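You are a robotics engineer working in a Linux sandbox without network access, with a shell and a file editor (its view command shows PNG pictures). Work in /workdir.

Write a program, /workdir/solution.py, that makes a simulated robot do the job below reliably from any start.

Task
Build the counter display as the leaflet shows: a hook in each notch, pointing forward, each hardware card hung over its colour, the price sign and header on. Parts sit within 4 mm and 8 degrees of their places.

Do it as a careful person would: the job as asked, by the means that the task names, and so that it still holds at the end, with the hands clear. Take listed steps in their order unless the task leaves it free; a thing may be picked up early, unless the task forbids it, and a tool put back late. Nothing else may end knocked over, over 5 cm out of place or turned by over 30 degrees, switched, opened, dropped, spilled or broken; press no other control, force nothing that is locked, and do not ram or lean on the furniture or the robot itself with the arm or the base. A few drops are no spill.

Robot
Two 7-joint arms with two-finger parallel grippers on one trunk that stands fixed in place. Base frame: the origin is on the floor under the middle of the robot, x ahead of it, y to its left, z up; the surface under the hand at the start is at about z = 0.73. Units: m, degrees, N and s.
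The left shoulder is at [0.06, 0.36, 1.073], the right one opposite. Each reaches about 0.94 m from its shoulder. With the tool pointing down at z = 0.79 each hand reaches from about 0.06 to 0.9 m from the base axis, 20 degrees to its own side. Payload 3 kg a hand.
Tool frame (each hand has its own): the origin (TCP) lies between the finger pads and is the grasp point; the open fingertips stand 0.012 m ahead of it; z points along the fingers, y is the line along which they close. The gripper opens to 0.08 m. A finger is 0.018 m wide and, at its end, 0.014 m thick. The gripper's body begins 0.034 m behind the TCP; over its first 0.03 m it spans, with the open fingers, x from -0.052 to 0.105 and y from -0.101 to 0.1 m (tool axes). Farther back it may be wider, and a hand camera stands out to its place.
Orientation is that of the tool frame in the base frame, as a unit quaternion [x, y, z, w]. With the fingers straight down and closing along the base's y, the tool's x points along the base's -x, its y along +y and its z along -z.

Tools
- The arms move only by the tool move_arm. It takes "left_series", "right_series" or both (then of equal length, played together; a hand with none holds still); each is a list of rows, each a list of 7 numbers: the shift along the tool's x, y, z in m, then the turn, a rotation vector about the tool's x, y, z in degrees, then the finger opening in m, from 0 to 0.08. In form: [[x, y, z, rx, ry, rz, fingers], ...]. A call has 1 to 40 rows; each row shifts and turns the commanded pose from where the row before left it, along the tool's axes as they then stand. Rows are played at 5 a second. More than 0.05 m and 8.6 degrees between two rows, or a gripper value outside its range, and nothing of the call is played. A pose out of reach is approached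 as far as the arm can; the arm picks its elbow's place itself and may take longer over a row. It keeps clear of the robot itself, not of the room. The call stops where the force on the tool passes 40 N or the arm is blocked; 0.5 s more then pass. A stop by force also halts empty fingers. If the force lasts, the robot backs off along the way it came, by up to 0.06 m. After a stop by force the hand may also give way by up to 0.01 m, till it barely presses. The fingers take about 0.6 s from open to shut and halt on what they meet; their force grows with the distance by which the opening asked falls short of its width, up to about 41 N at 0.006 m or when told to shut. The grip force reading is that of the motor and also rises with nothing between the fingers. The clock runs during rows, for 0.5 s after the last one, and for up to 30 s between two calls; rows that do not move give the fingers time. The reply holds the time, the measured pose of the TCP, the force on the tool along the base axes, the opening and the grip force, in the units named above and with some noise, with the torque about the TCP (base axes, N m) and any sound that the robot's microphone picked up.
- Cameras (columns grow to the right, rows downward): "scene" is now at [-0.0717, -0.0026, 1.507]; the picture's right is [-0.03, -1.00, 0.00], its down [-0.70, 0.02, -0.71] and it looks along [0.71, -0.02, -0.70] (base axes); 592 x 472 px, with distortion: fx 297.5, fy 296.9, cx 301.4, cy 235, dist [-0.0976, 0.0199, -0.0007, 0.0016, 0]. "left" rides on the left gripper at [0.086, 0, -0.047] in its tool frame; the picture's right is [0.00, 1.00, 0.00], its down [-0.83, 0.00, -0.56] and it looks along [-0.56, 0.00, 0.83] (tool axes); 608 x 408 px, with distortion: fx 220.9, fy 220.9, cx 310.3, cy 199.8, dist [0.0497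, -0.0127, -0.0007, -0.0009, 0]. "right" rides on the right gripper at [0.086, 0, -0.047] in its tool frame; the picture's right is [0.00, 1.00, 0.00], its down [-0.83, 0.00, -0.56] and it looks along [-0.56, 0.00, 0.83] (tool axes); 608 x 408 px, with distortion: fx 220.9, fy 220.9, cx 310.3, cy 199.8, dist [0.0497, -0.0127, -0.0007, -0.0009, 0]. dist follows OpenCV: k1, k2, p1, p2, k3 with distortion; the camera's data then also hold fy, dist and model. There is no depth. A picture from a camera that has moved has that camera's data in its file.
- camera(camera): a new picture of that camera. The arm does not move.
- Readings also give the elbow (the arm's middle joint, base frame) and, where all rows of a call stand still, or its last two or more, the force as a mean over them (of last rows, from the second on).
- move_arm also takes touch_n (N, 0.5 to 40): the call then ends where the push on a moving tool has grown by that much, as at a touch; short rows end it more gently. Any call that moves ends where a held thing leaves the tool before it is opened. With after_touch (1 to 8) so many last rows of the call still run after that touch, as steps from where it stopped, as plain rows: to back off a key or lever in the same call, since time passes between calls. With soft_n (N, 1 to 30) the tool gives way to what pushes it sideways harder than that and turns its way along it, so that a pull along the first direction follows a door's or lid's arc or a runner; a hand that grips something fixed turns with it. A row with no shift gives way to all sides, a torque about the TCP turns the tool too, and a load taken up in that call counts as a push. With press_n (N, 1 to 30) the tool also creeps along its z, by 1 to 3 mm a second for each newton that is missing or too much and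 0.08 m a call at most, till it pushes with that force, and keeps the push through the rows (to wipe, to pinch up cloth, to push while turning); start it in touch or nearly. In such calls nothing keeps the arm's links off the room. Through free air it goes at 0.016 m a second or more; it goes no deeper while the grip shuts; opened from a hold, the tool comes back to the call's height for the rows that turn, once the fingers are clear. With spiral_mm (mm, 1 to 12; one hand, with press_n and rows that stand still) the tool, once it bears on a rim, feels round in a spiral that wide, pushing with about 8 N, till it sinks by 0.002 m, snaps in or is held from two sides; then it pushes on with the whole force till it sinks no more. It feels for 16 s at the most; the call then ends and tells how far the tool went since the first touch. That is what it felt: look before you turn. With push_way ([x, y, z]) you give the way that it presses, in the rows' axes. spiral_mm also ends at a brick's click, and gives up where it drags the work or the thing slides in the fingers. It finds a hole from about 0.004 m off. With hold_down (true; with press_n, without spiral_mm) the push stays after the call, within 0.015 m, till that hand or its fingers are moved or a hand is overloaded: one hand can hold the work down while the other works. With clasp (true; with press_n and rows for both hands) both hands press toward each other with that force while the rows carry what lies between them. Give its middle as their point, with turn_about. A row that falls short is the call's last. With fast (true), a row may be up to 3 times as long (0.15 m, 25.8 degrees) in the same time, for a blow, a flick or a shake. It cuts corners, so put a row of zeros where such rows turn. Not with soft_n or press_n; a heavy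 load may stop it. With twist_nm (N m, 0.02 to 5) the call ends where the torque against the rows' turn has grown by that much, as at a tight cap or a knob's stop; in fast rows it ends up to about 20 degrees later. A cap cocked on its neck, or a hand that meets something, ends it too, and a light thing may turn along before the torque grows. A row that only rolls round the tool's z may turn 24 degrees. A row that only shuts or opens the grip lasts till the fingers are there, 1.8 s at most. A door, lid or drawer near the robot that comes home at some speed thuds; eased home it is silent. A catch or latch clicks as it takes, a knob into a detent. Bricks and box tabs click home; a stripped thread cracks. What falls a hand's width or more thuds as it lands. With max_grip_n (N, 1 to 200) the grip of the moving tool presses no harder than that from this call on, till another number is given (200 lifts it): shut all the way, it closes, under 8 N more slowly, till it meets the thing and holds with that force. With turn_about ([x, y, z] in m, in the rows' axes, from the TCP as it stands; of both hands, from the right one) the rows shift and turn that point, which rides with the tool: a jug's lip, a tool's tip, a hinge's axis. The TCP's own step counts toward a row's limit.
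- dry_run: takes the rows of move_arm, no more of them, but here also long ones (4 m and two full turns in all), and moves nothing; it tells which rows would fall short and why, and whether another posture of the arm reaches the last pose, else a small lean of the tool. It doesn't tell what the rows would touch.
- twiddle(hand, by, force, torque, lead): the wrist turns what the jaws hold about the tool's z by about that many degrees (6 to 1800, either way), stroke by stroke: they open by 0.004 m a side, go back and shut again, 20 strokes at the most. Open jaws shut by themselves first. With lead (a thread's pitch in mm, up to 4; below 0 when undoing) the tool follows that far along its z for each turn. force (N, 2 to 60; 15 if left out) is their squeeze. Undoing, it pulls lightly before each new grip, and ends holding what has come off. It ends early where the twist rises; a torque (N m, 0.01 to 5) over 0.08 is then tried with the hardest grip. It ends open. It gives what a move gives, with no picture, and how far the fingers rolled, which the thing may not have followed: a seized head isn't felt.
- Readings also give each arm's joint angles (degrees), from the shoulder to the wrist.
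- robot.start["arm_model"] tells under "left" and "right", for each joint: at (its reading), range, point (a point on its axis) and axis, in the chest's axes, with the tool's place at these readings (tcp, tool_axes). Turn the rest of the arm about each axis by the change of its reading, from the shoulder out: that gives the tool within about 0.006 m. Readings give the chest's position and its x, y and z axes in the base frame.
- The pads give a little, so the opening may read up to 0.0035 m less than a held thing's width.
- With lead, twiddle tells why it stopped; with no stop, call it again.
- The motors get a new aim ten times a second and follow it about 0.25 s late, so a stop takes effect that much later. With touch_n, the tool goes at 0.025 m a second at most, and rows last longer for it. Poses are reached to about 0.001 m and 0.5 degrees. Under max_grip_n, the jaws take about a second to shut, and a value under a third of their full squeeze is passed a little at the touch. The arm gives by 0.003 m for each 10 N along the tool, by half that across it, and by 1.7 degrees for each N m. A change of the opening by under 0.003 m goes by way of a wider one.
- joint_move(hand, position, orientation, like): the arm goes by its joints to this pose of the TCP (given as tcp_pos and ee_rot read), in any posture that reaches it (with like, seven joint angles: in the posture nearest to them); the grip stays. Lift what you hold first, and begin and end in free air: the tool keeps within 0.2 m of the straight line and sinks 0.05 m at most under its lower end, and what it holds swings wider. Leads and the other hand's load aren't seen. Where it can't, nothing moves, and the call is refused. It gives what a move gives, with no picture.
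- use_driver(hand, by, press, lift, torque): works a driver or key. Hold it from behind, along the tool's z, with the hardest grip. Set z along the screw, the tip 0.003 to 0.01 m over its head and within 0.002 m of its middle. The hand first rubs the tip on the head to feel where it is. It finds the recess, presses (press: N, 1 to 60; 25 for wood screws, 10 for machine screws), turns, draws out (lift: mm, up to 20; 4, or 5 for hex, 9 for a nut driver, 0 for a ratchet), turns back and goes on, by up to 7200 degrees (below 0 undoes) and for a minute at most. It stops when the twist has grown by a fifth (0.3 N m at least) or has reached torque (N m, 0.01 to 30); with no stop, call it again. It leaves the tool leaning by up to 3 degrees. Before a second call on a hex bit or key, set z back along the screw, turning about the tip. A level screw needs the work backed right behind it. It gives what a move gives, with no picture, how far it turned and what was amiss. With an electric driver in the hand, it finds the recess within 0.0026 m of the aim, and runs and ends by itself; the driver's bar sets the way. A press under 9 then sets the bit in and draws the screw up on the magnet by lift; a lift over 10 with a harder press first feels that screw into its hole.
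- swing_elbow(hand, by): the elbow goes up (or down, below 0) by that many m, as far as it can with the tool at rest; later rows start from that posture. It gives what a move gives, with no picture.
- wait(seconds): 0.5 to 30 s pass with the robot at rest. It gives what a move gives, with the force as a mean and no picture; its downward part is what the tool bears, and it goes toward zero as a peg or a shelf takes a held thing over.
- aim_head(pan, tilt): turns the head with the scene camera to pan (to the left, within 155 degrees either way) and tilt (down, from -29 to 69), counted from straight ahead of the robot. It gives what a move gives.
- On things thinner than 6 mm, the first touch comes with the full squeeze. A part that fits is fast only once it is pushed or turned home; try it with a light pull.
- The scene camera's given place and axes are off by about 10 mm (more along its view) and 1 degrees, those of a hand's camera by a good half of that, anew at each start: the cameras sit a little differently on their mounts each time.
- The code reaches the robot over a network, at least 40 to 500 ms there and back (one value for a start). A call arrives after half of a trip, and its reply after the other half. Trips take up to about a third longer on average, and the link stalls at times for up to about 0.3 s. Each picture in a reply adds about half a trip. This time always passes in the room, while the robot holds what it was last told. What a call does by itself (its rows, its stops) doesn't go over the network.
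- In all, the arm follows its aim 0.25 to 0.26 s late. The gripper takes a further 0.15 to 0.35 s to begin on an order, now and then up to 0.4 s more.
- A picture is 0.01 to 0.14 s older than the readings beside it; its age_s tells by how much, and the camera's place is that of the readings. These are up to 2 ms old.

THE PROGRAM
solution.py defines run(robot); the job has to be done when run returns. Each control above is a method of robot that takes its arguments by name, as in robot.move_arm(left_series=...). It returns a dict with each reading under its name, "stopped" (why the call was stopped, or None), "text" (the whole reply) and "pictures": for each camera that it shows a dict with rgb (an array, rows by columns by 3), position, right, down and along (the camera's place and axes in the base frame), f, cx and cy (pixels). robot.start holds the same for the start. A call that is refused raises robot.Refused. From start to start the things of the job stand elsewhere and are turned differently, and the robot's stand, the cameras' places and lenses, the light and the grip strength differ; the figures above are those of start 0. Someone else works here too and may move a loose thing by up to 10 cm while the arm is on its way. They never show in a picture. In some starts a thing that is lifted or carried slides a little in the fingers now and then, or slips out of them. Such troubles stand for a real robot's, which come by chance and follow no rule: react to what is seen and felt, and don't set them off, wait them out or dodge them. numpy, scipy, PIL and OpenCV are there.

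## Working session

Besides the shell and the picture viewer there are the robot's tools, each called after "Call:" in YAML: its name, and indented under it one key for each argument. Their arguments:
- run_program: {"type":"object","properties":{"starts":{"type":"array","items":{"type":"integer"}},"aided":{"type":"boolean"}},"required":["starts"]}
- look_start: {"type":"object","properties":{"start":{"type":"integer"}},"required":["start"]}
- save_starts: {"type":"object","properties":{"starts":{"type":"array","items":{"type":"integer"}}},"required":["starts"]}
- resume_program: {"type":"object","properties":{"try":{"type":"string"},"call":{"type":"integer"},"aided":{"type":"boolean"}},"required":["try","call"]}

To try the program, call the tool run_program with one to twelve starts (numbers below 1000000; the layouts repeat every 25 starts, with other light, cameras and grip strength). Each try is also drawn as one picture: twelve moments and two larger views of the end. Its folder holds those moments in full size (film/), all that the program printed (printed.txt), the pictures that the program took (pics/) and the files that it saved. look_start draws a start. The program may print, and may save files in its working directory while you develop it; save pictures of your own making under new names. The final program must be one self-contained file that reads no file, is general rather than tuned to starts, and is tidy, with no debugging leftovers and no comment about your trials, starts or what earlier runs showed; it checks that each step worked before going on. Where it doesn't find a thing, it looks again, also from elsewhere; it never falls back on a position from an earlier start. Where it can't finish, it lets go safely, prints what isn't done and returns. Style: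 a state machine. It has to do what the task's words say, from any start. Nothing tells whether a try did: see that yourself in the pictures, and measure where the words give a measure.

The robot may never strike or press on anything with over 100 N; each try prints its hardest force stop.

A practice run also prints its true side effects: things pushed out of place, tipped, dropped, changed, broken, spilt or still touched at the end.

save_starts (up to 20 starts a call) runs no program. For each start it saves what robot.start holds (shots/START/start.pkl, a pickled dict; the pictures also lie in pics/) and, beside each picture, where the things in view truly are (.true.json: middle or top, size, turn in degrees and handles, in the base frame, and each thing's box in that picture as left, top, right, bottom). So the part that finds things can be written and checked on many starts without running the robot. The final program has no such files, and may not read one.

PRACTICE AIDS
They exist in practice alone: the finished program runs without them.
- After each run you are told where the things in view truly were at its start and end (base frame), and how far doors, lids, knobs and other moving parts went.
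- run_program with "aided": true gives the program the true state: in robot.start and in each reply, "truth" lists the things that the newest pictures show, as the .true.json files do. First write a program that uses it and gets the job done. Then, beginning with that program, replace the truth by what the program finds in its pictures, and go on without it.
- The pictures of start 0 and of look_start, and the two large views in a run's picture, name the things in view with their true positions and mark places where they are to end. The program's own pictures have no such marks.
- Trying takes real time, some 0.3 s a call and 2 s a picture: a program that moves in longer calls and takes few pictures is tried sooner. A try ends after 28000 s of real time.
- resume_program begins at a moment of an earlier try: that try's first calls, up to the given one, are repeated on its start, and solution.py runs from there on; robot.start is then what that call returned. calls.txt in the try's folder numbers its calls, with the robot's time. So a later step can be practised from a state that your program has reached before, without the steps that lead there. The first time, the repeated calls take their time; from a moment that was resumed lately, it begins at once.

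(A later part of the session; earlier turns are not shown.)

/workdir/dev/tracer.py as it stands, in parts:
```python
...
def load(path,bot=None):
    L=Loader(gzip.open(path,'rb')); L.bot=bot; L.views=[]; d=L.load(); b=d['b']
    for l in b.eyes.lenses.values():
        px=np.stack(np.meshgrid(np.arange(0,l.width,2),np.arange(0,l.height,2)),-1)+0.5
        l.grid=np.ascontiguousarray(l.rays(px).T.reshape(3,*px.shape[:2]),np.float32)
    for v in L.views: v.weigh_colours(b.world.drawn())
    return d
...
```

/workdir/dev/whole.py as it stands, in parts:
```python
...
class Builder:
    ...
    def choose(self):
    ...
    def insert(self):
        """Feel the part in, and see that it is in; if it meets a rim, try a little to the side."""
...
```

```bash
cd /workdir && cat src/j_build.py; cat dev/tracer.py
```

```text
# ---------------------------------------------------------------- the job

State = enum.Enum("State", "SURVEY SEARCH CHOOSE APPROACH GRIP LIFT ROUTE CARRY WATCH ALIGN INSERT SET_DOWN RELEASE "
                           "VERIFY RECOVER INSPECT FINISH DONE")

MOST_SETBACKS, MOST_TROUBLES, MOST_SEARCHES, MOST_ROUTES = 24, 40, 4, 6
NUDGES = np.array([(0, 0), (0, 0), (1, 0), (-1, 0), (0, 1), (0, -1), (2, 0), (-2, 0), (1, 1), (-1, -1), (1, -1), (-1, 1)]) * 1.2


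class Builder:
    """The state machine. Each state is a method that does one step, checks it and names the next state."""

    def __init__(self, robot):
        self.world = World()
        self.rig = Rig(robot, self.world)
        self.eyes, self.strategy = Eyes(self.rig), Strategy(self.rig)
        self.plan = self.leg = self.way_out = None
        self.surveys = self.searches = self.troubles = self.routes = self.nudges = 0
        self.inspected = False

    def run(self, state=State.SURVEY):
        while state is not State.DONE:
            try:
                state = getattr(self, state.name.lower())()
            except Trouble as trouble:
                print(f"{state.name.lower()}: {trouble}")
                self.troubles += 1
                state = State.DONE if state is State.FINISH else State.RECOVER if self.troubles < MOST_TROUBLES else State.FINISH
        undone = [place.name for place in self.world.places if not place.part]
        print("Not done: " + ", ".join(undone) if undone else "The display is built.")

    @property
    def arm(self):
        return self.leg.arm

    @property
    def part(self):
        return self.leg.part

    @property
    def place(self):
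        return self.leg.destination.place

    def survey(self):
        for arm in self.rig.arms:
            arm.park()
        self.surveys += 1
        look = self.eyes.first_survey if self.world.leaflet.pose is None else self.eyes.survey
        look(scatter=0.05 * (self.surveys > 1))
        return State.CHOOSE

    def search(self):
        """Seek the lost parts: first round where they were last seen, then all over the table."""
        self.searches += 1
        lost = [part for part in self.world.parts if part.pose is None and part.last_seen is not None and not part.missing]
        if self.searches > 1 or not lost:
            return State.SURVEY
        self.eyes.look_around(apply(lost[0].last_seen, lost[0].shape.middle))
        return State.CHOOSE

    def choose(self):
        self.leg = None
        lost = [part for part in self.world.parts if part.pose is None and not part.missing]
        if lost and self.searches < MOST_SEARCHES:
            return State.SEARCH
        for part in lost:
            part.missing = True
        self.searches = self.routes = self.nudges = 0
        empty = [place for place in self.world.places if not place.part]
        due = next((place for place in empty if place.kind is empty[0].kind and place.setbacks < MOST_SETBACKS), None)
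        if due is None:
            return State.FINISH if self.inspected else State.INSPECT
        errand = self.strategy.errand(due)
        due.setbacks += 1 if errand else MOST_SETBACKS // 2
        if not errand:
            return State.SURVEY
        self.plan, self.leg = errand
        self.inspected = False
        return State.APPROACH

    def missed(self, why):
        self.part.misses.append(self.leg.grip.takes[0])
        return Trouble(f"the {self.part.name} {why}")

    def approach(self):
        """Bring the open hand up to the part, and see that the part is where it was thought to be."""
        arm, part, grip, expected = self.arm, self.part, self.leg.grip, self.part.pose
        arm.other.park()
        postures, costs = arm.reach(site_of(self.world, part).paths(grip.takes), self.world.obstacles(part))
        arm.fingers(grip.spans[0] + 2 * FINGER_SPARE)
        way = arm.route(postures[0, 0]) if np.isfinite(costs[0]) else None
        if way is None:
            raise self.missed("is out of reach")
        arm.follow(way)
        self.eyes.glance(arm)
        self.eyes.locate(part, busy=arm)
        if part.pose is None or not within(part.miss(expected), 0.0035, 6):
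            self.world.take_stock()
            return State.CHOOSE
        arm.other.park()
        if arm.feel(part.pose @ grip.takes[0] @ shift(z=-0.028)):
            raise self.missed("is not free to be taken")
        self.eyes.shoot(arm).play = 0.1
        if not self.eyes.confirm(part, least=-0.6) or not within(part.miss(expected), 0.005, 9):
            raise self.missed("is not where it was")
        return State.GRIP

    def grip(self):
        arm, part, grip = self.arm, self.part, self.leg.grip
        target = part.pose @ grip.takes[0]
        if arm.feel(target @ shift(z=-0.004)) or arm.feel(target, step=0.0013, force=3):
            if (inv(target) @ arm.pose)[2, 3] < -0.003:
                raise self.missed("is not free to be taken")
            arm.glide(arm.pose @ shift(z=-0.0004))
        else:
            arm.settle(target, 0.0005)
        arm.fingers(0)
        width, straight, askew = arm.width, grip.widths[0], grip.spans[0]
        if not max(straight - 0.0037, 0.4 * straight) < width < askew + 0.002:
            arm.fingers(max(askew, width) + 2 * FINGER_SPARE)
            raise self.missed(f"is not in the fingers as it should be: they stand at {1000 * width:.1f} mm")
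        self.way_out = site_of(self.world, part).way
        self.world.vacate(part)
        tool = between(grip.poses[0], grip.takes[0], np.clip((width - straight) / (askew - straight + 1e-6), 0, 1))
        arm.hold(part, grip.but(widths=np.maximum(grip.widths, width)), tool @ shift(z=(inv(target) @ arm.pose)[2, 3]))
        return State.LIFT

    def lift(self):
        start = self.arm.pose
        if self.arm.feel(*[moved(start, offset) for offset in self.way_out], force=10):
            self.arm.feel(start)
            self.arm.release()
            raise self.missed("is caught on something")
        self.eyes.check_hold(self.arm)
        return State.ROUTE

    def route(self):
        """See where the part can go as it now sits in the fingers; after many attempts, any free spot will do."""
        self.routes += 1
        planner = self.strategy.planner(self.part)
        errand = first_of([functools.partial(planner.onward, self.leg.destination), self.plan] * (self.routes <= MOST_ROUTES)
                          + [planner.anywhere] * (self.routes <= MOST_ROUTES + 3))
        if not errand:
            self.let_go(self.arm)
            raise Trouble(f"there is nowhere to bring the {self.part.name}")
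        self.leg = errand[1]
        return State.CARRY

    def carry(self):
        self.arm.other.park()
        self.arm.travel(self.leg.postures[-1])
        if not within(self.eyes.check_hold(self.arm), 0.003, 5):
            return State.ROUTE
        return State.WATCH if self.place else State.SET_DOWN

    def watch(self):
        """Let the other hand look on while the part goes in."""
        arm, site = self.arm, self.leg.destination
        room = sum((arm.links(q) + arm.hand().carried(T) for q, T in zip(self.leg.postures, site.paths(arm.grip.poses)[0])), Boxes())
        self.eyes.watch(arm, site, room)
        return State.ALIGN if within(self.eyes.check_hold(arm, self.place), 0.003, 5) else State.ROUTE

    def tool_for(self, offset):
        """The tool's pose with the held part at this offset from its seat, and nudged as it is to be by now."""
        nudge = NUDGES[self.nudges % len(NUDGES)] @ np.diag(self.place.play)[self.place.play > 0]
        return self.part.nearest(self.world.seat(self.place) @ pose(offset + nudge)) @ self.arm.grip.poses[0]

    def back_out(self, way):
        """Draw the part out of its place along what is left of this way."""
        depth = np.linalg.norm(self.arm.pose[:3, 3] - self.tool_for(0)[:3, 3])
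        self.arm.feel(*[self.tool_for(offset) for offset in way if np.linalg.norm(offset) > depth], force=15)

    def align(self):
        """Line the part up with its place by sight, just before it would touch."""
        arm, mouth = self.arm, self.place.way[-2]
        if not arm.feel(self.tool_for(mouth)):
            arm.settle(self.tool_for(mouth))
            if within(self.eyes.check_hold(arm, self.place), 0.003, 5):
                arm.settle(self.tool_for(mouth))
                return State.INSERT
        self.back_out(self.place.way)
        return State.ROUTE

    def insert(self):
        """Feel the part in, and see that it is in; if it meets a rim, try a little to the side."""
        arm, place = self.arm, self.place
        arm.feel(*[self.tool_for(offset) for offset in (*place.way[-3::-1], Z * (place.drop or -0.004))], step=0.0015, force=4)
        if gap(arm.pose, self.tool_for(Z * place.drop))[0] < 0.0045:
            self.eyes.check_hold(arm, place)
            if within(self.part.miss(self.world.seat(place) @ shift(z=place.drop)), 0.0045, 7):
                return State.RELEASE
        self.back_out(place.way[:-1])
        self.nudges += 1
        if self.nudges >= len(NUDGES):
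            raise self.missed("does not go into its place")
        return State.ALIGN

    def set_down(self):
        target = self.leg.destination.pose @ self.arm.grip.poses[0]
        if not self.arm.feel(moved(target, 0.005 * Z), force=3):
            self.arm.feel(moved(target, -0.015 * Z), step=0.0013, force=2.5)
        return State.RELEASE

    def release(self):
        self.arm.release()
        if self.arm.withdraw(STANDOFF):
            raise Trouble("the hand has met something as it drew back")
        return State.VERIFY

    def verify(self):
        """See that the part has come to rest where it should."""
        part, place, let_go = self.part, self.place, self.part.pose
        self.eyes.glance(self.arm)
        if place:
            part.pose = part.nearest(self.world.seat(place))
            self.eyes.gauge(place, {})
        self.eyes.locate(part, let_go)
        if part.pose is None:
            raise Trouble(f"the {part.name} is not where it was let go")
        if place:
            place.tries += 1
            well = self.eyes.sits_well(part, place, place.tries < 3)
            if not well:
                self.eyes.look_at_part(part)
                well = self.eyes.sits_well(part, place, place.tries < 3)
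            if well:
                place.fill(part)
            else:
                print(f"the {part.name} sits badly and is taken again")
        return State.CHOOSE

    def recover(self):
        """Get the hands free, with any part set down, and have a fresh look."""
        leg = self.leg
        if leg and leg.arm.load:
            if self.place:
                self.back_out(self.place.way)
            leg.arm.feel(moved(leg.arm.pose, 0.02 * Z))
            self.routes = max(self.routes, MOST_ROUTES)
            return State.ROUTE
        self.leg = None
        if self.world.leaflet.pose is None:
            return State.SURVEY
        if leg and not leg.arm.parked_now():
            leg.arm.withdraw(0.05)
            if leg.part.pose is not None:
                self.eyes.look_around(leg.part.middle)
        return State.CHOOSE

    def let_go(self, arm):
        """Lower the held part till it touches, and open the fingers."""
        part = arm.load
        arm.feel(moved(arm.pose, Z * (TABLE_HEIGHT - apply(part.pose, part.shape.corners)[:, 2].min())), force=3)
        arm.release()
        self.world.lose(part)

    def inspect(self):
        """Look the finished display over."""
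        self.eyes.views = []
        for side in (1, 1, -1, -1):
            self.eyes.look_at(apply(self.world.board, [(0.04, side * y, z) for y in (0.03, 0.1, 0.15) for z in (0.05, 0.13, 0.19)]), 0.22)
        self.eyes.update([place.part for place in self.world.places if place.part])
        for place in self.world.places:
            if place.part and place.kind is CARD and not self.eyes.sits_well(place.part, place, strictly=False):
                place.part = None
        self.inspected = True
        return State.CHOOSE

    def finish(self):
        for arm in self.rig.arms:
            if arm.load:
                self.let_go(arm)
                arm.withdraw(STANDOFF)
        for arm in self.rig.arms:
            arm.park()
        return State.DONE


def run(robot):
    Builder(robot).run()
"""Dev wrapper: logs states, fits and truth; dumps cases and checkpoints."""
import os
for k in ('OMP_NUM_THREADS','OPENBLAS_NUM_THREADS'): os.environ[k]='1'
import sys,time,pickle,re,gzip,traceback,resource,shutil
import whole as W
from whole import *
cv2.setNumThreads(1)
np.set_printoptions(precision=1,suppress=True,linewidth=200)
U=np.array([1000]*3+[57.3]*3)
class Bot:
    def __init__(s,robot): s.r=robot; s.start=robot.start; s.Refused=robot.Refused; s.calls=0; s.pics=0; s.truth=None; s.t=0; s.out=open('moves.txt','w'); os.makedirs('img',exist_ok=True)
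    def __getattr__(s,name):
        if name.startswith('__'): raise AttributeError(name)
        def call(**k):
            s.calls+=1
            try: r=getattr(s.r,name)(**k)
            except s.Refused as e:
                print('   REFUSED',s.calls,name,str(e)[:120],file=s.out,flush=True); raise
            if name=='camera':
                s.pics+=1; s.truth=(r.get('truth') or [])+([t for t in s.truth or [] if t not in (r.get('truth') or [])] if getattr(s,'last',-9)==s.calls-1 else []); s.last=s.calls
                for c,p in r['pictures'].items():
                    p['tag']=(s.calls,c); cv2.imwrite('img/%04d_%s.png'%p['tag'],np.ascontiguousarray(p['rgb'][...,2::-1]),[cv2.IMWRITE_PNG_COMPRESSION,1])
            else:
                s.t=r['t']; h=k.get('hand') or ('left' if 'left_series' in k else 'right')
                snd=[l for l in r['text'].split('\n') if 'heard' in l.lower()]
                rows=k.get(h+'_series')
                print(s.calls,'t%.0f'%s.t,name,h,len(rows) if rows else '',np.array(r[h+'_tcp_pos'])*1000,'F',r[h+'_ft_force'],r[h+'_ft_torque'],'w %.1f'%(1000*r[h+'_grip_width']),(r['stopped'] or '')[:70],snd or '',file=s.out,flush=True)
                if snd or r['stopped'] and 'changed by as much' not in r['stopped']: print('   ! call',s.calls,name,(r['stopped'] or '')[:100],snd,flush=True)
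            return r
        return call
BOT=None
import json
OPT=json.load(open('/workdir/dev/opts.json'))
_view=View.__init__
def view_init(s,picture,*a,**k): _view(s,picture,*a,**k); s.tag=picture.get('tag')
View.__init__=view_init
def view_state(s): return dict(png=cv2.imencode('.png',s.rgb,[cv2.IMWRITE_PNG_COMPRESSION,1])[1] if KEEP else None,given=s.given,lens=s.lens,blockers=s.blockers,play=s.play,tag=s.tag,dir=getattr(s,'dir',os.getcwd()),balance=getattr(s,'balance',None))
KEEP=False
class Saver(pickle.Pickler):
    def persistent_id(s,o):
        if isinstance(o,Bot): return ('bot',)
        if isinstance(o,Kind) and o.name!='leaflet': return ('kind',o.name)
        if isinstance(o,Shape):
            for n,sh in SHAPES.items():
                if sh is o: return ('shape',n)
            return ('card',int(o.opaque.paints[0]))
        if isinstance(o,View): return ('view',view_state(o))
        if isinstance(o,np.ndarray) and o.dtype==np.float32 and o.ndim==3 and o.size>1e5: return ('grid',)
        if isinstance(o,dict) and 'pictures' in o: return ('dict',{k:v for k,v in o.items() if k!='pictures'})
KINDS={k.name:k for k in (POST,PRICE,CROSSBAR,HEADER,HOOK,CARD)}
SHAPES={**{n:k.shape for n,k in KINDS.items()},'plinth':PLINTH,'leaflet':LEAFLET}
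import functools
cards=functools.cache(lambda c:card_shape(Paint(c)))
def picture_of(st):
    return cv2.imread('%s/img/%04d_%s.png'%(st['dir'],*st['tag']))[...,::-1]
class Loader(pickle.Unpickler):
    bot=None
    def persistent_load(s,p):
        if p[0]=='bot': return s.bot
        if p[0]=='kind': return KINDS[p[1]]
        if p[0]=='shape': return SHAPES[p[1]]
        if p[0]=='card': return cards(p[1])
        if p[0]=='grid': return None
        if p[0]=='dict': return p[1]
        st=p[1]; v=View.__new__(View); v.rgb=np.ascontiguousarray(picture_of(st)); v.given,v.lens,v.blockers,v.tag,v.dir=st['given'],st['lens'],st['blockers'],st['tag'],st['dir']
        v.tone=cv2.GaussianBlur((np.float32(v.rgb)/255)**1.6,(0,0),0.5); v.costs=None; v.play=st.get('play',1.0); v.blockers.paints[v.blockers.paints==0]=Paint.ROBOT; s.views.append(v); return v
def load(path,bot=None):
    L=Loader(gzip.open(path,'rb')); L.bot=bot; L.views=[]; d=L.load(); b=d['b']
    for l in b.eyes.lenses.values():
        px=np.stack(np.meshgrid(np.arange(0,l.width,2),np.arange(0,l.height,2)),-1)+0.5
        l.grid=np.ascontiguousarray(l.rays(px).T.reshape(3,*px.shape[:2]),np.float32)
    for v in L.views: v.weigh_colours(b.world.drawn())
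    return d
def save(name,**d):
    with gzip.open(name,'wb',1) as f: Saver(f).dump(dict(b=B,truth=BOT.truth,**d))
def truth_of(part,truth):
    c=[t for t in truth or [] if all(w in t['name'] for w in part.name.split())]
    if not c or part.pose is None: return ''
    t=min(c,key=lambda t:np.linalg.norm(np.array(t['centre'])-part.middle))
    return 'err %s (yaw %s tilt %s)'%((part.middle-t['centre'])*1000,t['yaw'],t['tilt'])
def where(w,part): return 'lost' if part.pose is None else str((apply(inv(w.board),part.middle)*1000).round().astype(int))
def lean(T):
    z=T[:3,2]; return 'tilt %.0f az %.0f cam %+.1f'%(np.degrees(np.arccos(-z[2])),np.degrees(np.arctan2(z[1],z[0])),T[2,0])
def wrap(cls,name,after,before=None):
    f=getattr(cls,name)
    def g(s,*a,**k):
        pre=before and before(s,*a,**k); r=f(s,*a,**k); after(s,r,pre,*a,**k); return r
    g.__name__=name; setattr(cls,name,g)
def stats(F,g,held=False): return 'none' if not g else 'trust %.1f g/a %.1f a %.0f e %.2f/%.0f d %.1f'%(F.trust(g),g.gain/max(g.area,1),g.area,g.edge_support/max(g.edge_length,1),g.edge_length,1000*g.doubt(F.shape.corners))
def install():
    def pre_follow(F,*poses):
        if len(F.sights)<=6: save('case%04d_follow_%s.pk'%(BOT.calls,F.part.name.replace(' ','_')),part=F.part,views=[s.view for s in F.sights],poses=poses)
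    def post_follow(F,g,pre,*poses):
        if not g: print('    follow',F.part.name,'not in sight'); return
        T=F.part.pose; F.part.pose=g.pose; m=F.part.miss(T)
        if len(F.sights)<=3 or F.trust(g)<1 or m[0]>0.0015: print('    follow #%d'%BOT.calls,F.part.name,'%dv'%len(F.sights),stats(F,g),'moved %.1f %.1f'%(m[0]*1000,m[1]),truth_of(F.part,BOT.truth),flush=True)
        F.part.pose=T
    wrap(Finder,'follow',post_follow,pre_follow)
    def pre_hand(F,tool,width): save('case%04d_hand_%s.pk'%(BOT.calls,F.part.name.replace(' ','_')),part=F.part,views=[s.view for s in F.sights],tool=tool,width=width)
    def post_hand(F,g,pre,tool,width):
        T=F.part.pose; F.part.pose=g.pose
        print('    hand #%d'%BOT.calls,'%dv'%len(F.sights),stats(F,g,True),'slid',untwist(inv(tool)@g.pose@inv(T)@tool)*U,truth_of(F.part,BOT.truth),flush=True); F.part.pose=T
    wrap(Finder,'in_hand',post_hand,pre_hand)
    def post_search(F,g,pre,seeds):
        T=F.part.pose; F.part.pose=g and g.pose
        if not g or F.trust(g)<1.2 or B.surveys>1 or B.leg: print('    search',F.part.name,len(F.sights),'views',stats(F,g),where(F.world,F.part),truth_of(F.part,BOT.truth),flush=True)
        F.part.pose=T
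    wrap(Finder,'search',post_search)
    def post_gauge(E,r,pre,place,guesses):
        for part in guesses:
            S=E.world.seat(place); M=pose(part.shape.middle)
            print('    gauge %dv seat'%len(E.views),untwist(inv(E.world.board@place.home)@S)*U,'part-seat',untwist(inv(S@M)@part.like(S)@M)*U,'d %.1f'%(1000*guesses[part].doubt(part.shape.corners)),truth_of(part,BOT.truth),flush=True)
    wrap(Eyes,'gauge',post_gauge)
    def post_watch(E,r,pre,arm,site,room):
        if arm.other.parked_now(): print('    NO OBSERVER',flush=True); return
        v=(arm.other.pose@E.mounts[arm.other])[:3,3]-arm.load.middle
        print('    observer dist %.0f elev %.0f az %.0f along-y %.2f'%(1000*np.linalg.norm(v),90-angle(v,Z),np.degrees(np.arctan2(v[1],v[0])),abs(unit(v)@arm.pose[:3,1])),flush=True)
    wrap(Eyes,'watch',post_watch)
    def errand(S,r,pre,place): B._due=place.name; r or print('NO ERRAND for',place.name,flush=True)
    wrap(Strategy,'errand',errand)
    def state(name):
        f=getattr(Builder,name)
        def g(b):
            save('state%04d_%s.pk'%(BOT.calls,name),state=name)
            if b.troubles>=OPT['troubles'] or os.path.exists('/workdir/dev/STOP') or time.time()-T0>OPT['seconds']: print('ABORT'); return State.DONE
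            if name not in('choose','lift','release','route','grip','align','insert'): print('  %s #%d t=%.0f'%(name,BOT.calls,BOT.t),flush=True)
            r=f(b); w=b.world
            if name=='survey': print('  board',w.board[:3,3]*1000,'; '.join(p.name+where(w,p) for p in w.parts),flush=True)
            if name in('choose','route') and r in(State.APPROACH,State.CARRY):
                l=b.leg; d=l.destination; key=(d.place,tuple(d.pose[:2,3].round(3)))
                if name=='choose' or key!=b._key:
                    print('%s %s %s%s w%.0f%s %s (%s) -> %s (%s) real %.0f cpu %.0f'%('LEG' if name=='choose' else '  RE-ROUTE',b._due+':',l.part.name,where(w,l.part),l.grip.widths[0]*1000,'' if l.grip.firm[0] else '~' if np.allclose(l.grip.takes,l.grip.poses) else '~~',l.arm.side,lean(l.part.pose@l.grip.takes[0]),d.place.name if d.place else (apply(inv(w.board)@d.pose,l.part.shape.middle)*1000).round(),lean(d.pose@l.grip.poses[0]),time.time()-T0,time.process_time()),flush=True)
                b._key=key
            return r
        g.__name__=name; setattr(Builder,name,g)
    for s in State:
        if s is not State.DONE: state(s.name.lower())
    _feel=Arm.feel
    def feel(a,*targets,**k):
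        r=_feel(a,*targets,**k)
        if r: print('    touch #%d short'%BOT.calls,(a.pose[:3,3]-targets[-1][:3,3])*1000,'F',a.force,np.array(a.reading('ft_torque'))*100,flush=True)
        return r
    Arm.feel=feel
def run(robot):
    global BOT,B,T0
    T0=time.time(); BOT=Bot(robot); install(); shutil.copy(W.__file__,'whole_used.py'); state=State.SURVEY
    if os.path.exists('/workdir/dev/resume.txt') and robot.start['t']>0:
        d=load(open('/workdir/dev/resume.txt').read().strip(),BOT); B=d['b']; state=State[d['state'].upper()]
    else: B=Builder(BOT)
    try: B.run(state)
    finally:
        print('end t=%.0f real %.0f cpu %.0f mem %.0f calls %d pics %d troubles %d'%(BOT.t,time.time()-T0,time.process_time(),resource.getrusage(0).ru_maxrss/1024,BOT.calls,BOT.pics,B.troubles))
```

```bash
cd /workdir && cat dev/tt.py dev/t_st2.py dev/sm.sh; ls runs; df -h . | tail -1; grep -h "search" runs/012_*/printed.txt | grep trust | awk '{for(i=1;i<=NF;i++) if($i=="trust") print $2,$3,$(i+1),"a",$(i+5),"e",$(i+7),"d",$(i+9),$(i+10),$(i+11),$(i+12),$(i+13),$(i+14),$(i+15),$(i+16),$(i+17)}' | sort -k5 -n | head -50
```

```text
"""python tt.py RUN word... : the truth of matching things over time (only changes), relative to the board"""
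import sys,glob,gzip,pickle,os
sys.path.insert(0,'/workdir/dev')
import numpy as np
import whole
class L(pickle.Unpickler):
    def persistent_load(s,p): return None
run=sys.argv[1]; words=sys.argv[2:]
n=int(run.split('start')[1])%25
last={}; y0=None
for f in sorted(glob.glob('/workdir/runs/%s/state*.pk'%run),key=lambda f:(os.path.basename(f)[5:9],os.path.getmtime(f))):
    if not any(k in f for k in ('choose','verify','release','insert','finish','inspect')): continue
    d=L(gzip.open(f,'rb')).load(); t=d['truth'] or []
    if y0 is None: y0=min((-30,-80,-130),key=lambda y:abs(y-1000*d['b'].world.board[1,3]))
    out=[]
    for x in t:
        if any(w in x['name'] for w in words):
            c=np.round(np.array(x['centre'])*1000-(725,y0,740)).astype(int)
            if abs(c[0]-55)>40 or c[2]<30 or abs(c[1])>160: continue
            k=(x['name'],round(c[1]/34)); key=(tuple(c),x['tilt'])
            if last.get(k)!=key: out.append('%s %s y%.0f t%s'%(x['name'].split()[-1 if 'card' not in x['name'] else 0],c,x['yaw'],x['tilt']))
            last[k]=key
    if out: print(os.path.basename(f)[5:-3].ljust(13),' | '.join(out))
import sys; sys.path.insert(0,'/workdir/dev')
from tracer import *
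d=load(sys.argv[1]); b=d['b']; w=b.world; S=b.strategy
print('; '.join(p.name+where(w,p) for p in w.parts))
part=[p for p in w.loose() if p.name==sys.argv[2]][0]
print(where(w,part),part.pose[:3,:3].round(3).tolist(),'sunk',w.sunk(part.shape,part.pose[None]))
for n,P in (('now',S.planner(part)),('alone',S.alone(part)),('turn',S.at_its_turn(part))):
    for ask in (False,True):
        t=time.time(); src=P.sources(ask)
        print(n,ask,[(a.side,len(g),round(float(sc.max()),2)) for a,g,sc in src],'%.1fs'%(time.time()-t))
#!/bin/sh
grep -v "^    gauge\|^    hand\|^    follow\|^  \(approach\|carry\|watch\|verify\|set_down\|board\)\|observer dist\|    touch" "$1/printed.txt" | sed 's/ (tilt \([0-9]*\) az \([-0-9]*\) cam [-+.0-9]*)/ <\1,\2>/g; s/ cpu [0-9]*$//' | cut -c1-${2:-170}
002_start1
004_start3
005_start1
005_start3
006_start1
006_start12
007_start1
007_start12
008_start25
008_start26
008_start27
009_start28
009_start29
009_start30
009_start31
009_start33
009_start35
009_start36
009_start38
009_start41
009_start44
009_start46
009_start48
010_start10
010_start19
011_start10
011_start19
012_start32
012_start43
012_start52
012_start54
012_start55
012_start66
012_start73
keep_bar_behind
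mock10_4
mock13_3
/dev/vda        252G  5.3G   76G   7% /
hook 3 1.1 a 67 e 0.71/59 d 8.6 [ 84 96 177] err [ 30. 195.7
yellow card 1.7 a 1503 e 0.55/1122 d 1.9 [ 175 -401 6] err [-0.3 -0.5 2.5]
hook 14 0.9 a 1710 e 0.51/1027 d 0.6 [209 329 -2] err [-0.4 0.1 2.2] (yaw
hook 14 1.1 a 1792 e 0.54/933 d 0.6 [107 378 12] err [-0.1 -0.3 0.5] (yaw
hook 14 0.6 a 1883 e 0.47/949 d 0.6 [ 78 274 12] err [ 0.3 -0.4
hook 14 0.8 a 1970 e 0.50/1056 d 0.6 [ 93 403 12] err [-0.5 0.4 2.
hook 14 1.1 a 2043 e 0.55/972 d 0.6 [215 326 2] err [-0.2 0.2 0.3] (yaw
hook 3 0.8 a 2095 e 0.51/796 d 0.5 [-56 354 12] err [ 0.6 -0.3 0.9]
hook 14 1.2 a 2519 e 0.65/1425 d 0.7 [-196 236 0] err [-0.1 -0.2 3.2] (yaw
hook 16 1.3 a 2568 e 0.57/1159 d 0.5 [-58 330 12] err [-0.8 0.4 0.1] (yaw
hook 20 1.0 a 3502 e 0.53/1123 d 0.5 [ 78 274 12] err [ 0.4 0.3
price sign 0.6 a 3813 e 0.62/901 d 0.7 [-101 -300 21] err [0.4 0.4 1.9] (yaw
hook 3 0.3 a 3959 e 0.42/1171 d 0.3 [-67 216 8] err [-1. -0.5 1. ]
price sign 1.5 a 4217 e 0.71/918 d 0.7 [-101 -300 22] err [-2.1 0.4 2.2] (yaw
hook 20 0.7 a 4899 e 0.48/1686 d 0.4 [209 329 -2] err [-0.7 -0. 0.9] (yaw
hook 5 0.9 a 5009 e 0.51/1411 d 0.4 [-56 353 12] err [ 0.3 -0.6 0.8]
price sign 0.3 a 6841 e 0.64/1044 d 0.4 [-100 -300 21] err [1. 0.3 0.9] (yaw
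yellow card 2.3 a 6857 e 0.81/1221 d 0.5 [-112 295 7] err [ 0.8 -0.7 0.6]
post 3 0.7 a 8138 e 0.48/1457 d 0.6 [196 317 16] err [-0.7 -0.1 1. ]
hook 20 1.0 a 8284 e 0.53/1435 d 0.4 [ 93 403 12] err [-0.5 0.1 0.6]
yellow card 1.9 a 9596 e 0.79/1368 d 0.5 [ 129 -398 8] err [ 0.4 -1.5
post 14 1.1 a 10645 e 0.54/2192 d 0.6 [100 321 96] err [ 0.7 -0.2 1.3]
post 14 1.0 a 11152 e 0.52/1860 d 0.5 [ 99 320 95] err [0.6 0.1 2.2]
post 14 1.2 a 11214 e 0.55/2430 d 0.5 [100 241 96] err [ 0.6 -0.5 1.6]
post 14 1.0 a 11481 e 0.52/2563 d 0.5 [100 241 95] err [0.9 0. 0.7] (yaw
post 14 1.1 a 11792 e 0.54/2635 d 0.5 [ 99 240 96] err [0.5 0.3 2.5]
post 5 1.1 a 17039 e 0.53/2712 d 0.4 [196 317 15] err [-0.4 -0.3 0.9] (yaw
header 3 2.2 a 20605 e 0.71/2677 d 0.5 [-152 254 33] err [-0.4 0.1 0.6] (yaw
```

```bash
cd /workdir && python - <<'E'
import json,glob
f=sorted(glob.glob('shots/3/pics/*scene*.true.json')+glob.glob('shots/3/*scene*.true.json'))[0]
d=json.load(open(f))
for t in (d if isinstance(d,list) else d['things']): print({k:v for k,v in t.items() if k!='box'})
E
ls runs/012_start52 | grep -v -e case -e state
```

```text
{'name': 'display post', 'centre': [0.825, 0.21, 0.835], 'size': [0.018, 0.018, 0.191], 'yaw': -90.0, 'tilt': 0, 'foot_top_z': [0.74, 0.931]}
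{'name': 'display post', 'centre': [0.825, 0.29, 0.835], 'size': [0.018, 0.018, 0.191], 'yaw': -90.0, 'tilt': 0, 'foot_top_z': [0.74, 0.931]}
{'name': 'display crossbar', 'centre': [0.665, -0.03, 0.76], 'size': [0.324, 0.024, 0.024], 'yaw': -90.0, 'tilt': 0, 'foot_top_z': [0.748, 0.772]}
{'name': 'display hook', 'centre': [0.766, 0.297, 0.752], 'size': [0.016, 0.08, 0.025], 'yaw': -172.0, 'tilt': 0, 'foot_top_z': [0.739, 0.764]}
{'name': 'display hook', 'centre': [0.665, 0.479, 0.742], 'size': [0.016, 0.08, 0.025], 'yaw': -83.0, 'tilt': 0, 'foot_top_z': [0.729, 0.754]}
{'name': 'display hook', 'centre': [0.887, 0.476, 0.742], 'size': [0.016, 0.08, 0.025], 'yaw': 80.0, 'tilt': 0, 'foot_top_z': [0.729, 0.754]}
{'name': 'display hook', 'centre': [0.515, 0.172, 0.738], 'size': [0.016, 0.08, 0.025], 'yaw': -39.0, 'tilt': 90, 'foot_top_z': [0.73, 0.746]}
{'name': 'red hardware card', 'centre': [0.55, -0.371, 0.746], 'size': [0.046, 0.014, 0.092], 'yaw': 118.0, 'tilt': 78, 'foot_top_z': [0.727, 0.765]}
{'name': 'yellow hardware card', 'centre': [0.867, -0.276, 0.747], 'size': [0.046, 0.014, 0.092], 'yaw': 21.0, 'tilt': 90, 'foot_top_z': [0.74, 0.754]}
{'name': 'blue hardware card', 'centre': [0.665, -0.33, 0.747], 'size': [0.046, 0.014, 0.092], 'yaw': -177.0, 'tilt': 90, 'foot_top_z': [0.74, 0.754]}
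{'name': 'green hardware card', 'centre': [0.892, -0.424, 0.747], 'size': [0.046, 0.014, 0.092], 'yaw': 155.0, 'tilt': 90, 'foot_top_z': [0.74, 0.754]}
{'name': 'price sign', 'centre': [0.625, -0.33, 0.761], 'size': [0.07, 0.004, 0.042], 'yaw': -90.0, 'tilt': 0, 'foot_top_z': [0.74, 0.782]}
{'name': 'header sign', 'centre': [0.6, -0.03, 0.773], 'size': [0.324, 0.024, 0.066], 'yaw': -90.0, 'tilt': 0, 'foot_top_z': [0.74, 0.806]}
{'name': 'counter display board', 'centre': [0.725, -0.03, 0.746], 'size': [0.88, 0.34, 0.032], 'yaw': -90.0, 'tilt': 0, 'foot_top_z': [0.73, 0.762]}
{'name': 'display plinth', 'centre': [0.787, -0.03, 0.766], 'size': [0.34, 0.11, 0.052], 'yaw': -90.0, 'tilt': 0, 'foot_top_z': [0.74, 0.792]}
calls.txt
film
film.png
img
moves.txt
pics
printed.txt
solution.py
whole_used.py
```

```bash
cd /workdir && python - <<'E'
import sys,glob,gzip,pickle,os
sys.path.insert(0,'/workdir/dev')
import numpy as np, whole
class L(pickle.Unpickler):
    def persistent_load(s,p): return None
for run in ('012_start43','012_start52','012_start66','012_start73'):
    seen=[]
    for f in sorted(glob.glob('/workdir/runs/%s/state*choose.pk'%run)):
        t=L(gzip.open(f,'rb')).load()['truth'] or []
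        for x in t:
            if 'plinth' in x['name']:
                k=(tuple(x['centre']),x['yaw'],x['tilt'])
                if k not in seen: seen.append(k)
    print(run,seen)
E
for r in 52 73 54; do echo == $r; python dev/tt.py 012_start$r post crossbar header | tail -8; done
```

```text
012_start43 [((0.787, -0.13, 0.766), -90.0, 0)]
012_start52 [((0.787, -0.13, 0.766), -90.0, 0)]
012_start66 [((0.787, -0.08, 0.766), -90.0, 0)]
012_start73 [((0.787, -0.08, 0.766), -90.0, 0)]
== 52
0389_choose   post [  85 -150  111] y-90 t0
0646_choose   post [  85 -150  112] y-90 t0 | post [ 84 150 112] y-90 t1 | crossbar [ 83   0 178] y90 t1
0679_release  post [  84 -150  112] y-90 t0
0683_choose   crossbar [ 83   0 178] y90 t2
0764_choose   post [  84 -150  112] y-90 t1
0926_insert   sign [ 82   1 245] y89 t1
0929_release  post [ 85 150 111] y-90 t0 | crossbar [ 84   0 178] y90 t1 | sign [ 84   0 219] y90 t1
0933_choose   post [ 84 150 112] y-90 t1 | crossbar [ 83   0 178] y90 t3 | sign [ 81   0 219] y90 t3
== 73
0503_choose   post [  85 -150  111] y-90 t0 | post [ 85 150 111] y-90 t0 | crossbar [ 85  -1 178] y-90 t0
0671_release  crossbar [ 85  -1 179] y-90 t4
0675_choose   crossbar [ 85  -1 178] y-90 t0
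0715_choose   post [  84 -150  112] y-90 t1 | post [ 84 150 112] y-90 t1 | crossbar [ 83  -1 179] y-90 t4
0865_insert   sign [ 83  -1 244] y-90 t1
0868_release  post [  85 -151  111] y-90 t0 | post [ 84 149 112] y-90 t1 | crossbar [ 84  -1 178] y-90 t1 | sign [ 84  -1 219] y-89 t0 | sign [ 84  -2 219] y-89 t0
0870_verify   sign [ 84  -1 219] y-89 t0 | sign [ 84  -2 219] y-89 t0
0872_choose   post [  84 -150  111] y-90 t0 | post [ 84 150 112] y-90 t1 | crossbar [ 84  -1 178] y-90 t2 | sign [ 83  -1 219] y-90 t2
== 54
0283_choose   post [ 85 150 111] y-90 t0 | post [  85 -150  111] y-90 t0
0377_release  post [ 85 150 112] y-90 t0 | post [  85 -150  112] y-90 t0 | crossbar [ 86  -1 178] y-90 t0
0381_choose   post [ 85 150 111] y-90 t0 | post [  85 -150  111] y-90 t0 | crossbar [ 85  -1 178] y-90 t0
0641_choose   post [ 84 150 112] y-90 t1 | post [  84 -150  112] y-90 t0 | crossbar [ 83  -1 178] y-90 t1
0698_choose   post [  84 -150  112] y-90 t1 | crossbar [ 83  -1 178] y-90 t2
0773_insert   sign [ 84   1 244] y90 t0
0776_release  post [ 85 150 111] y-90 t0 | crossbar [ 84   0 178] y-90 t1 | sign [ 84   1 219] y90 t0
0780_choose   post [ 84 150 112] y-90 t1 | crossbar [ 83  -1 178] y-90 t3 | sign [ 82   0 219] y90 t3
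```

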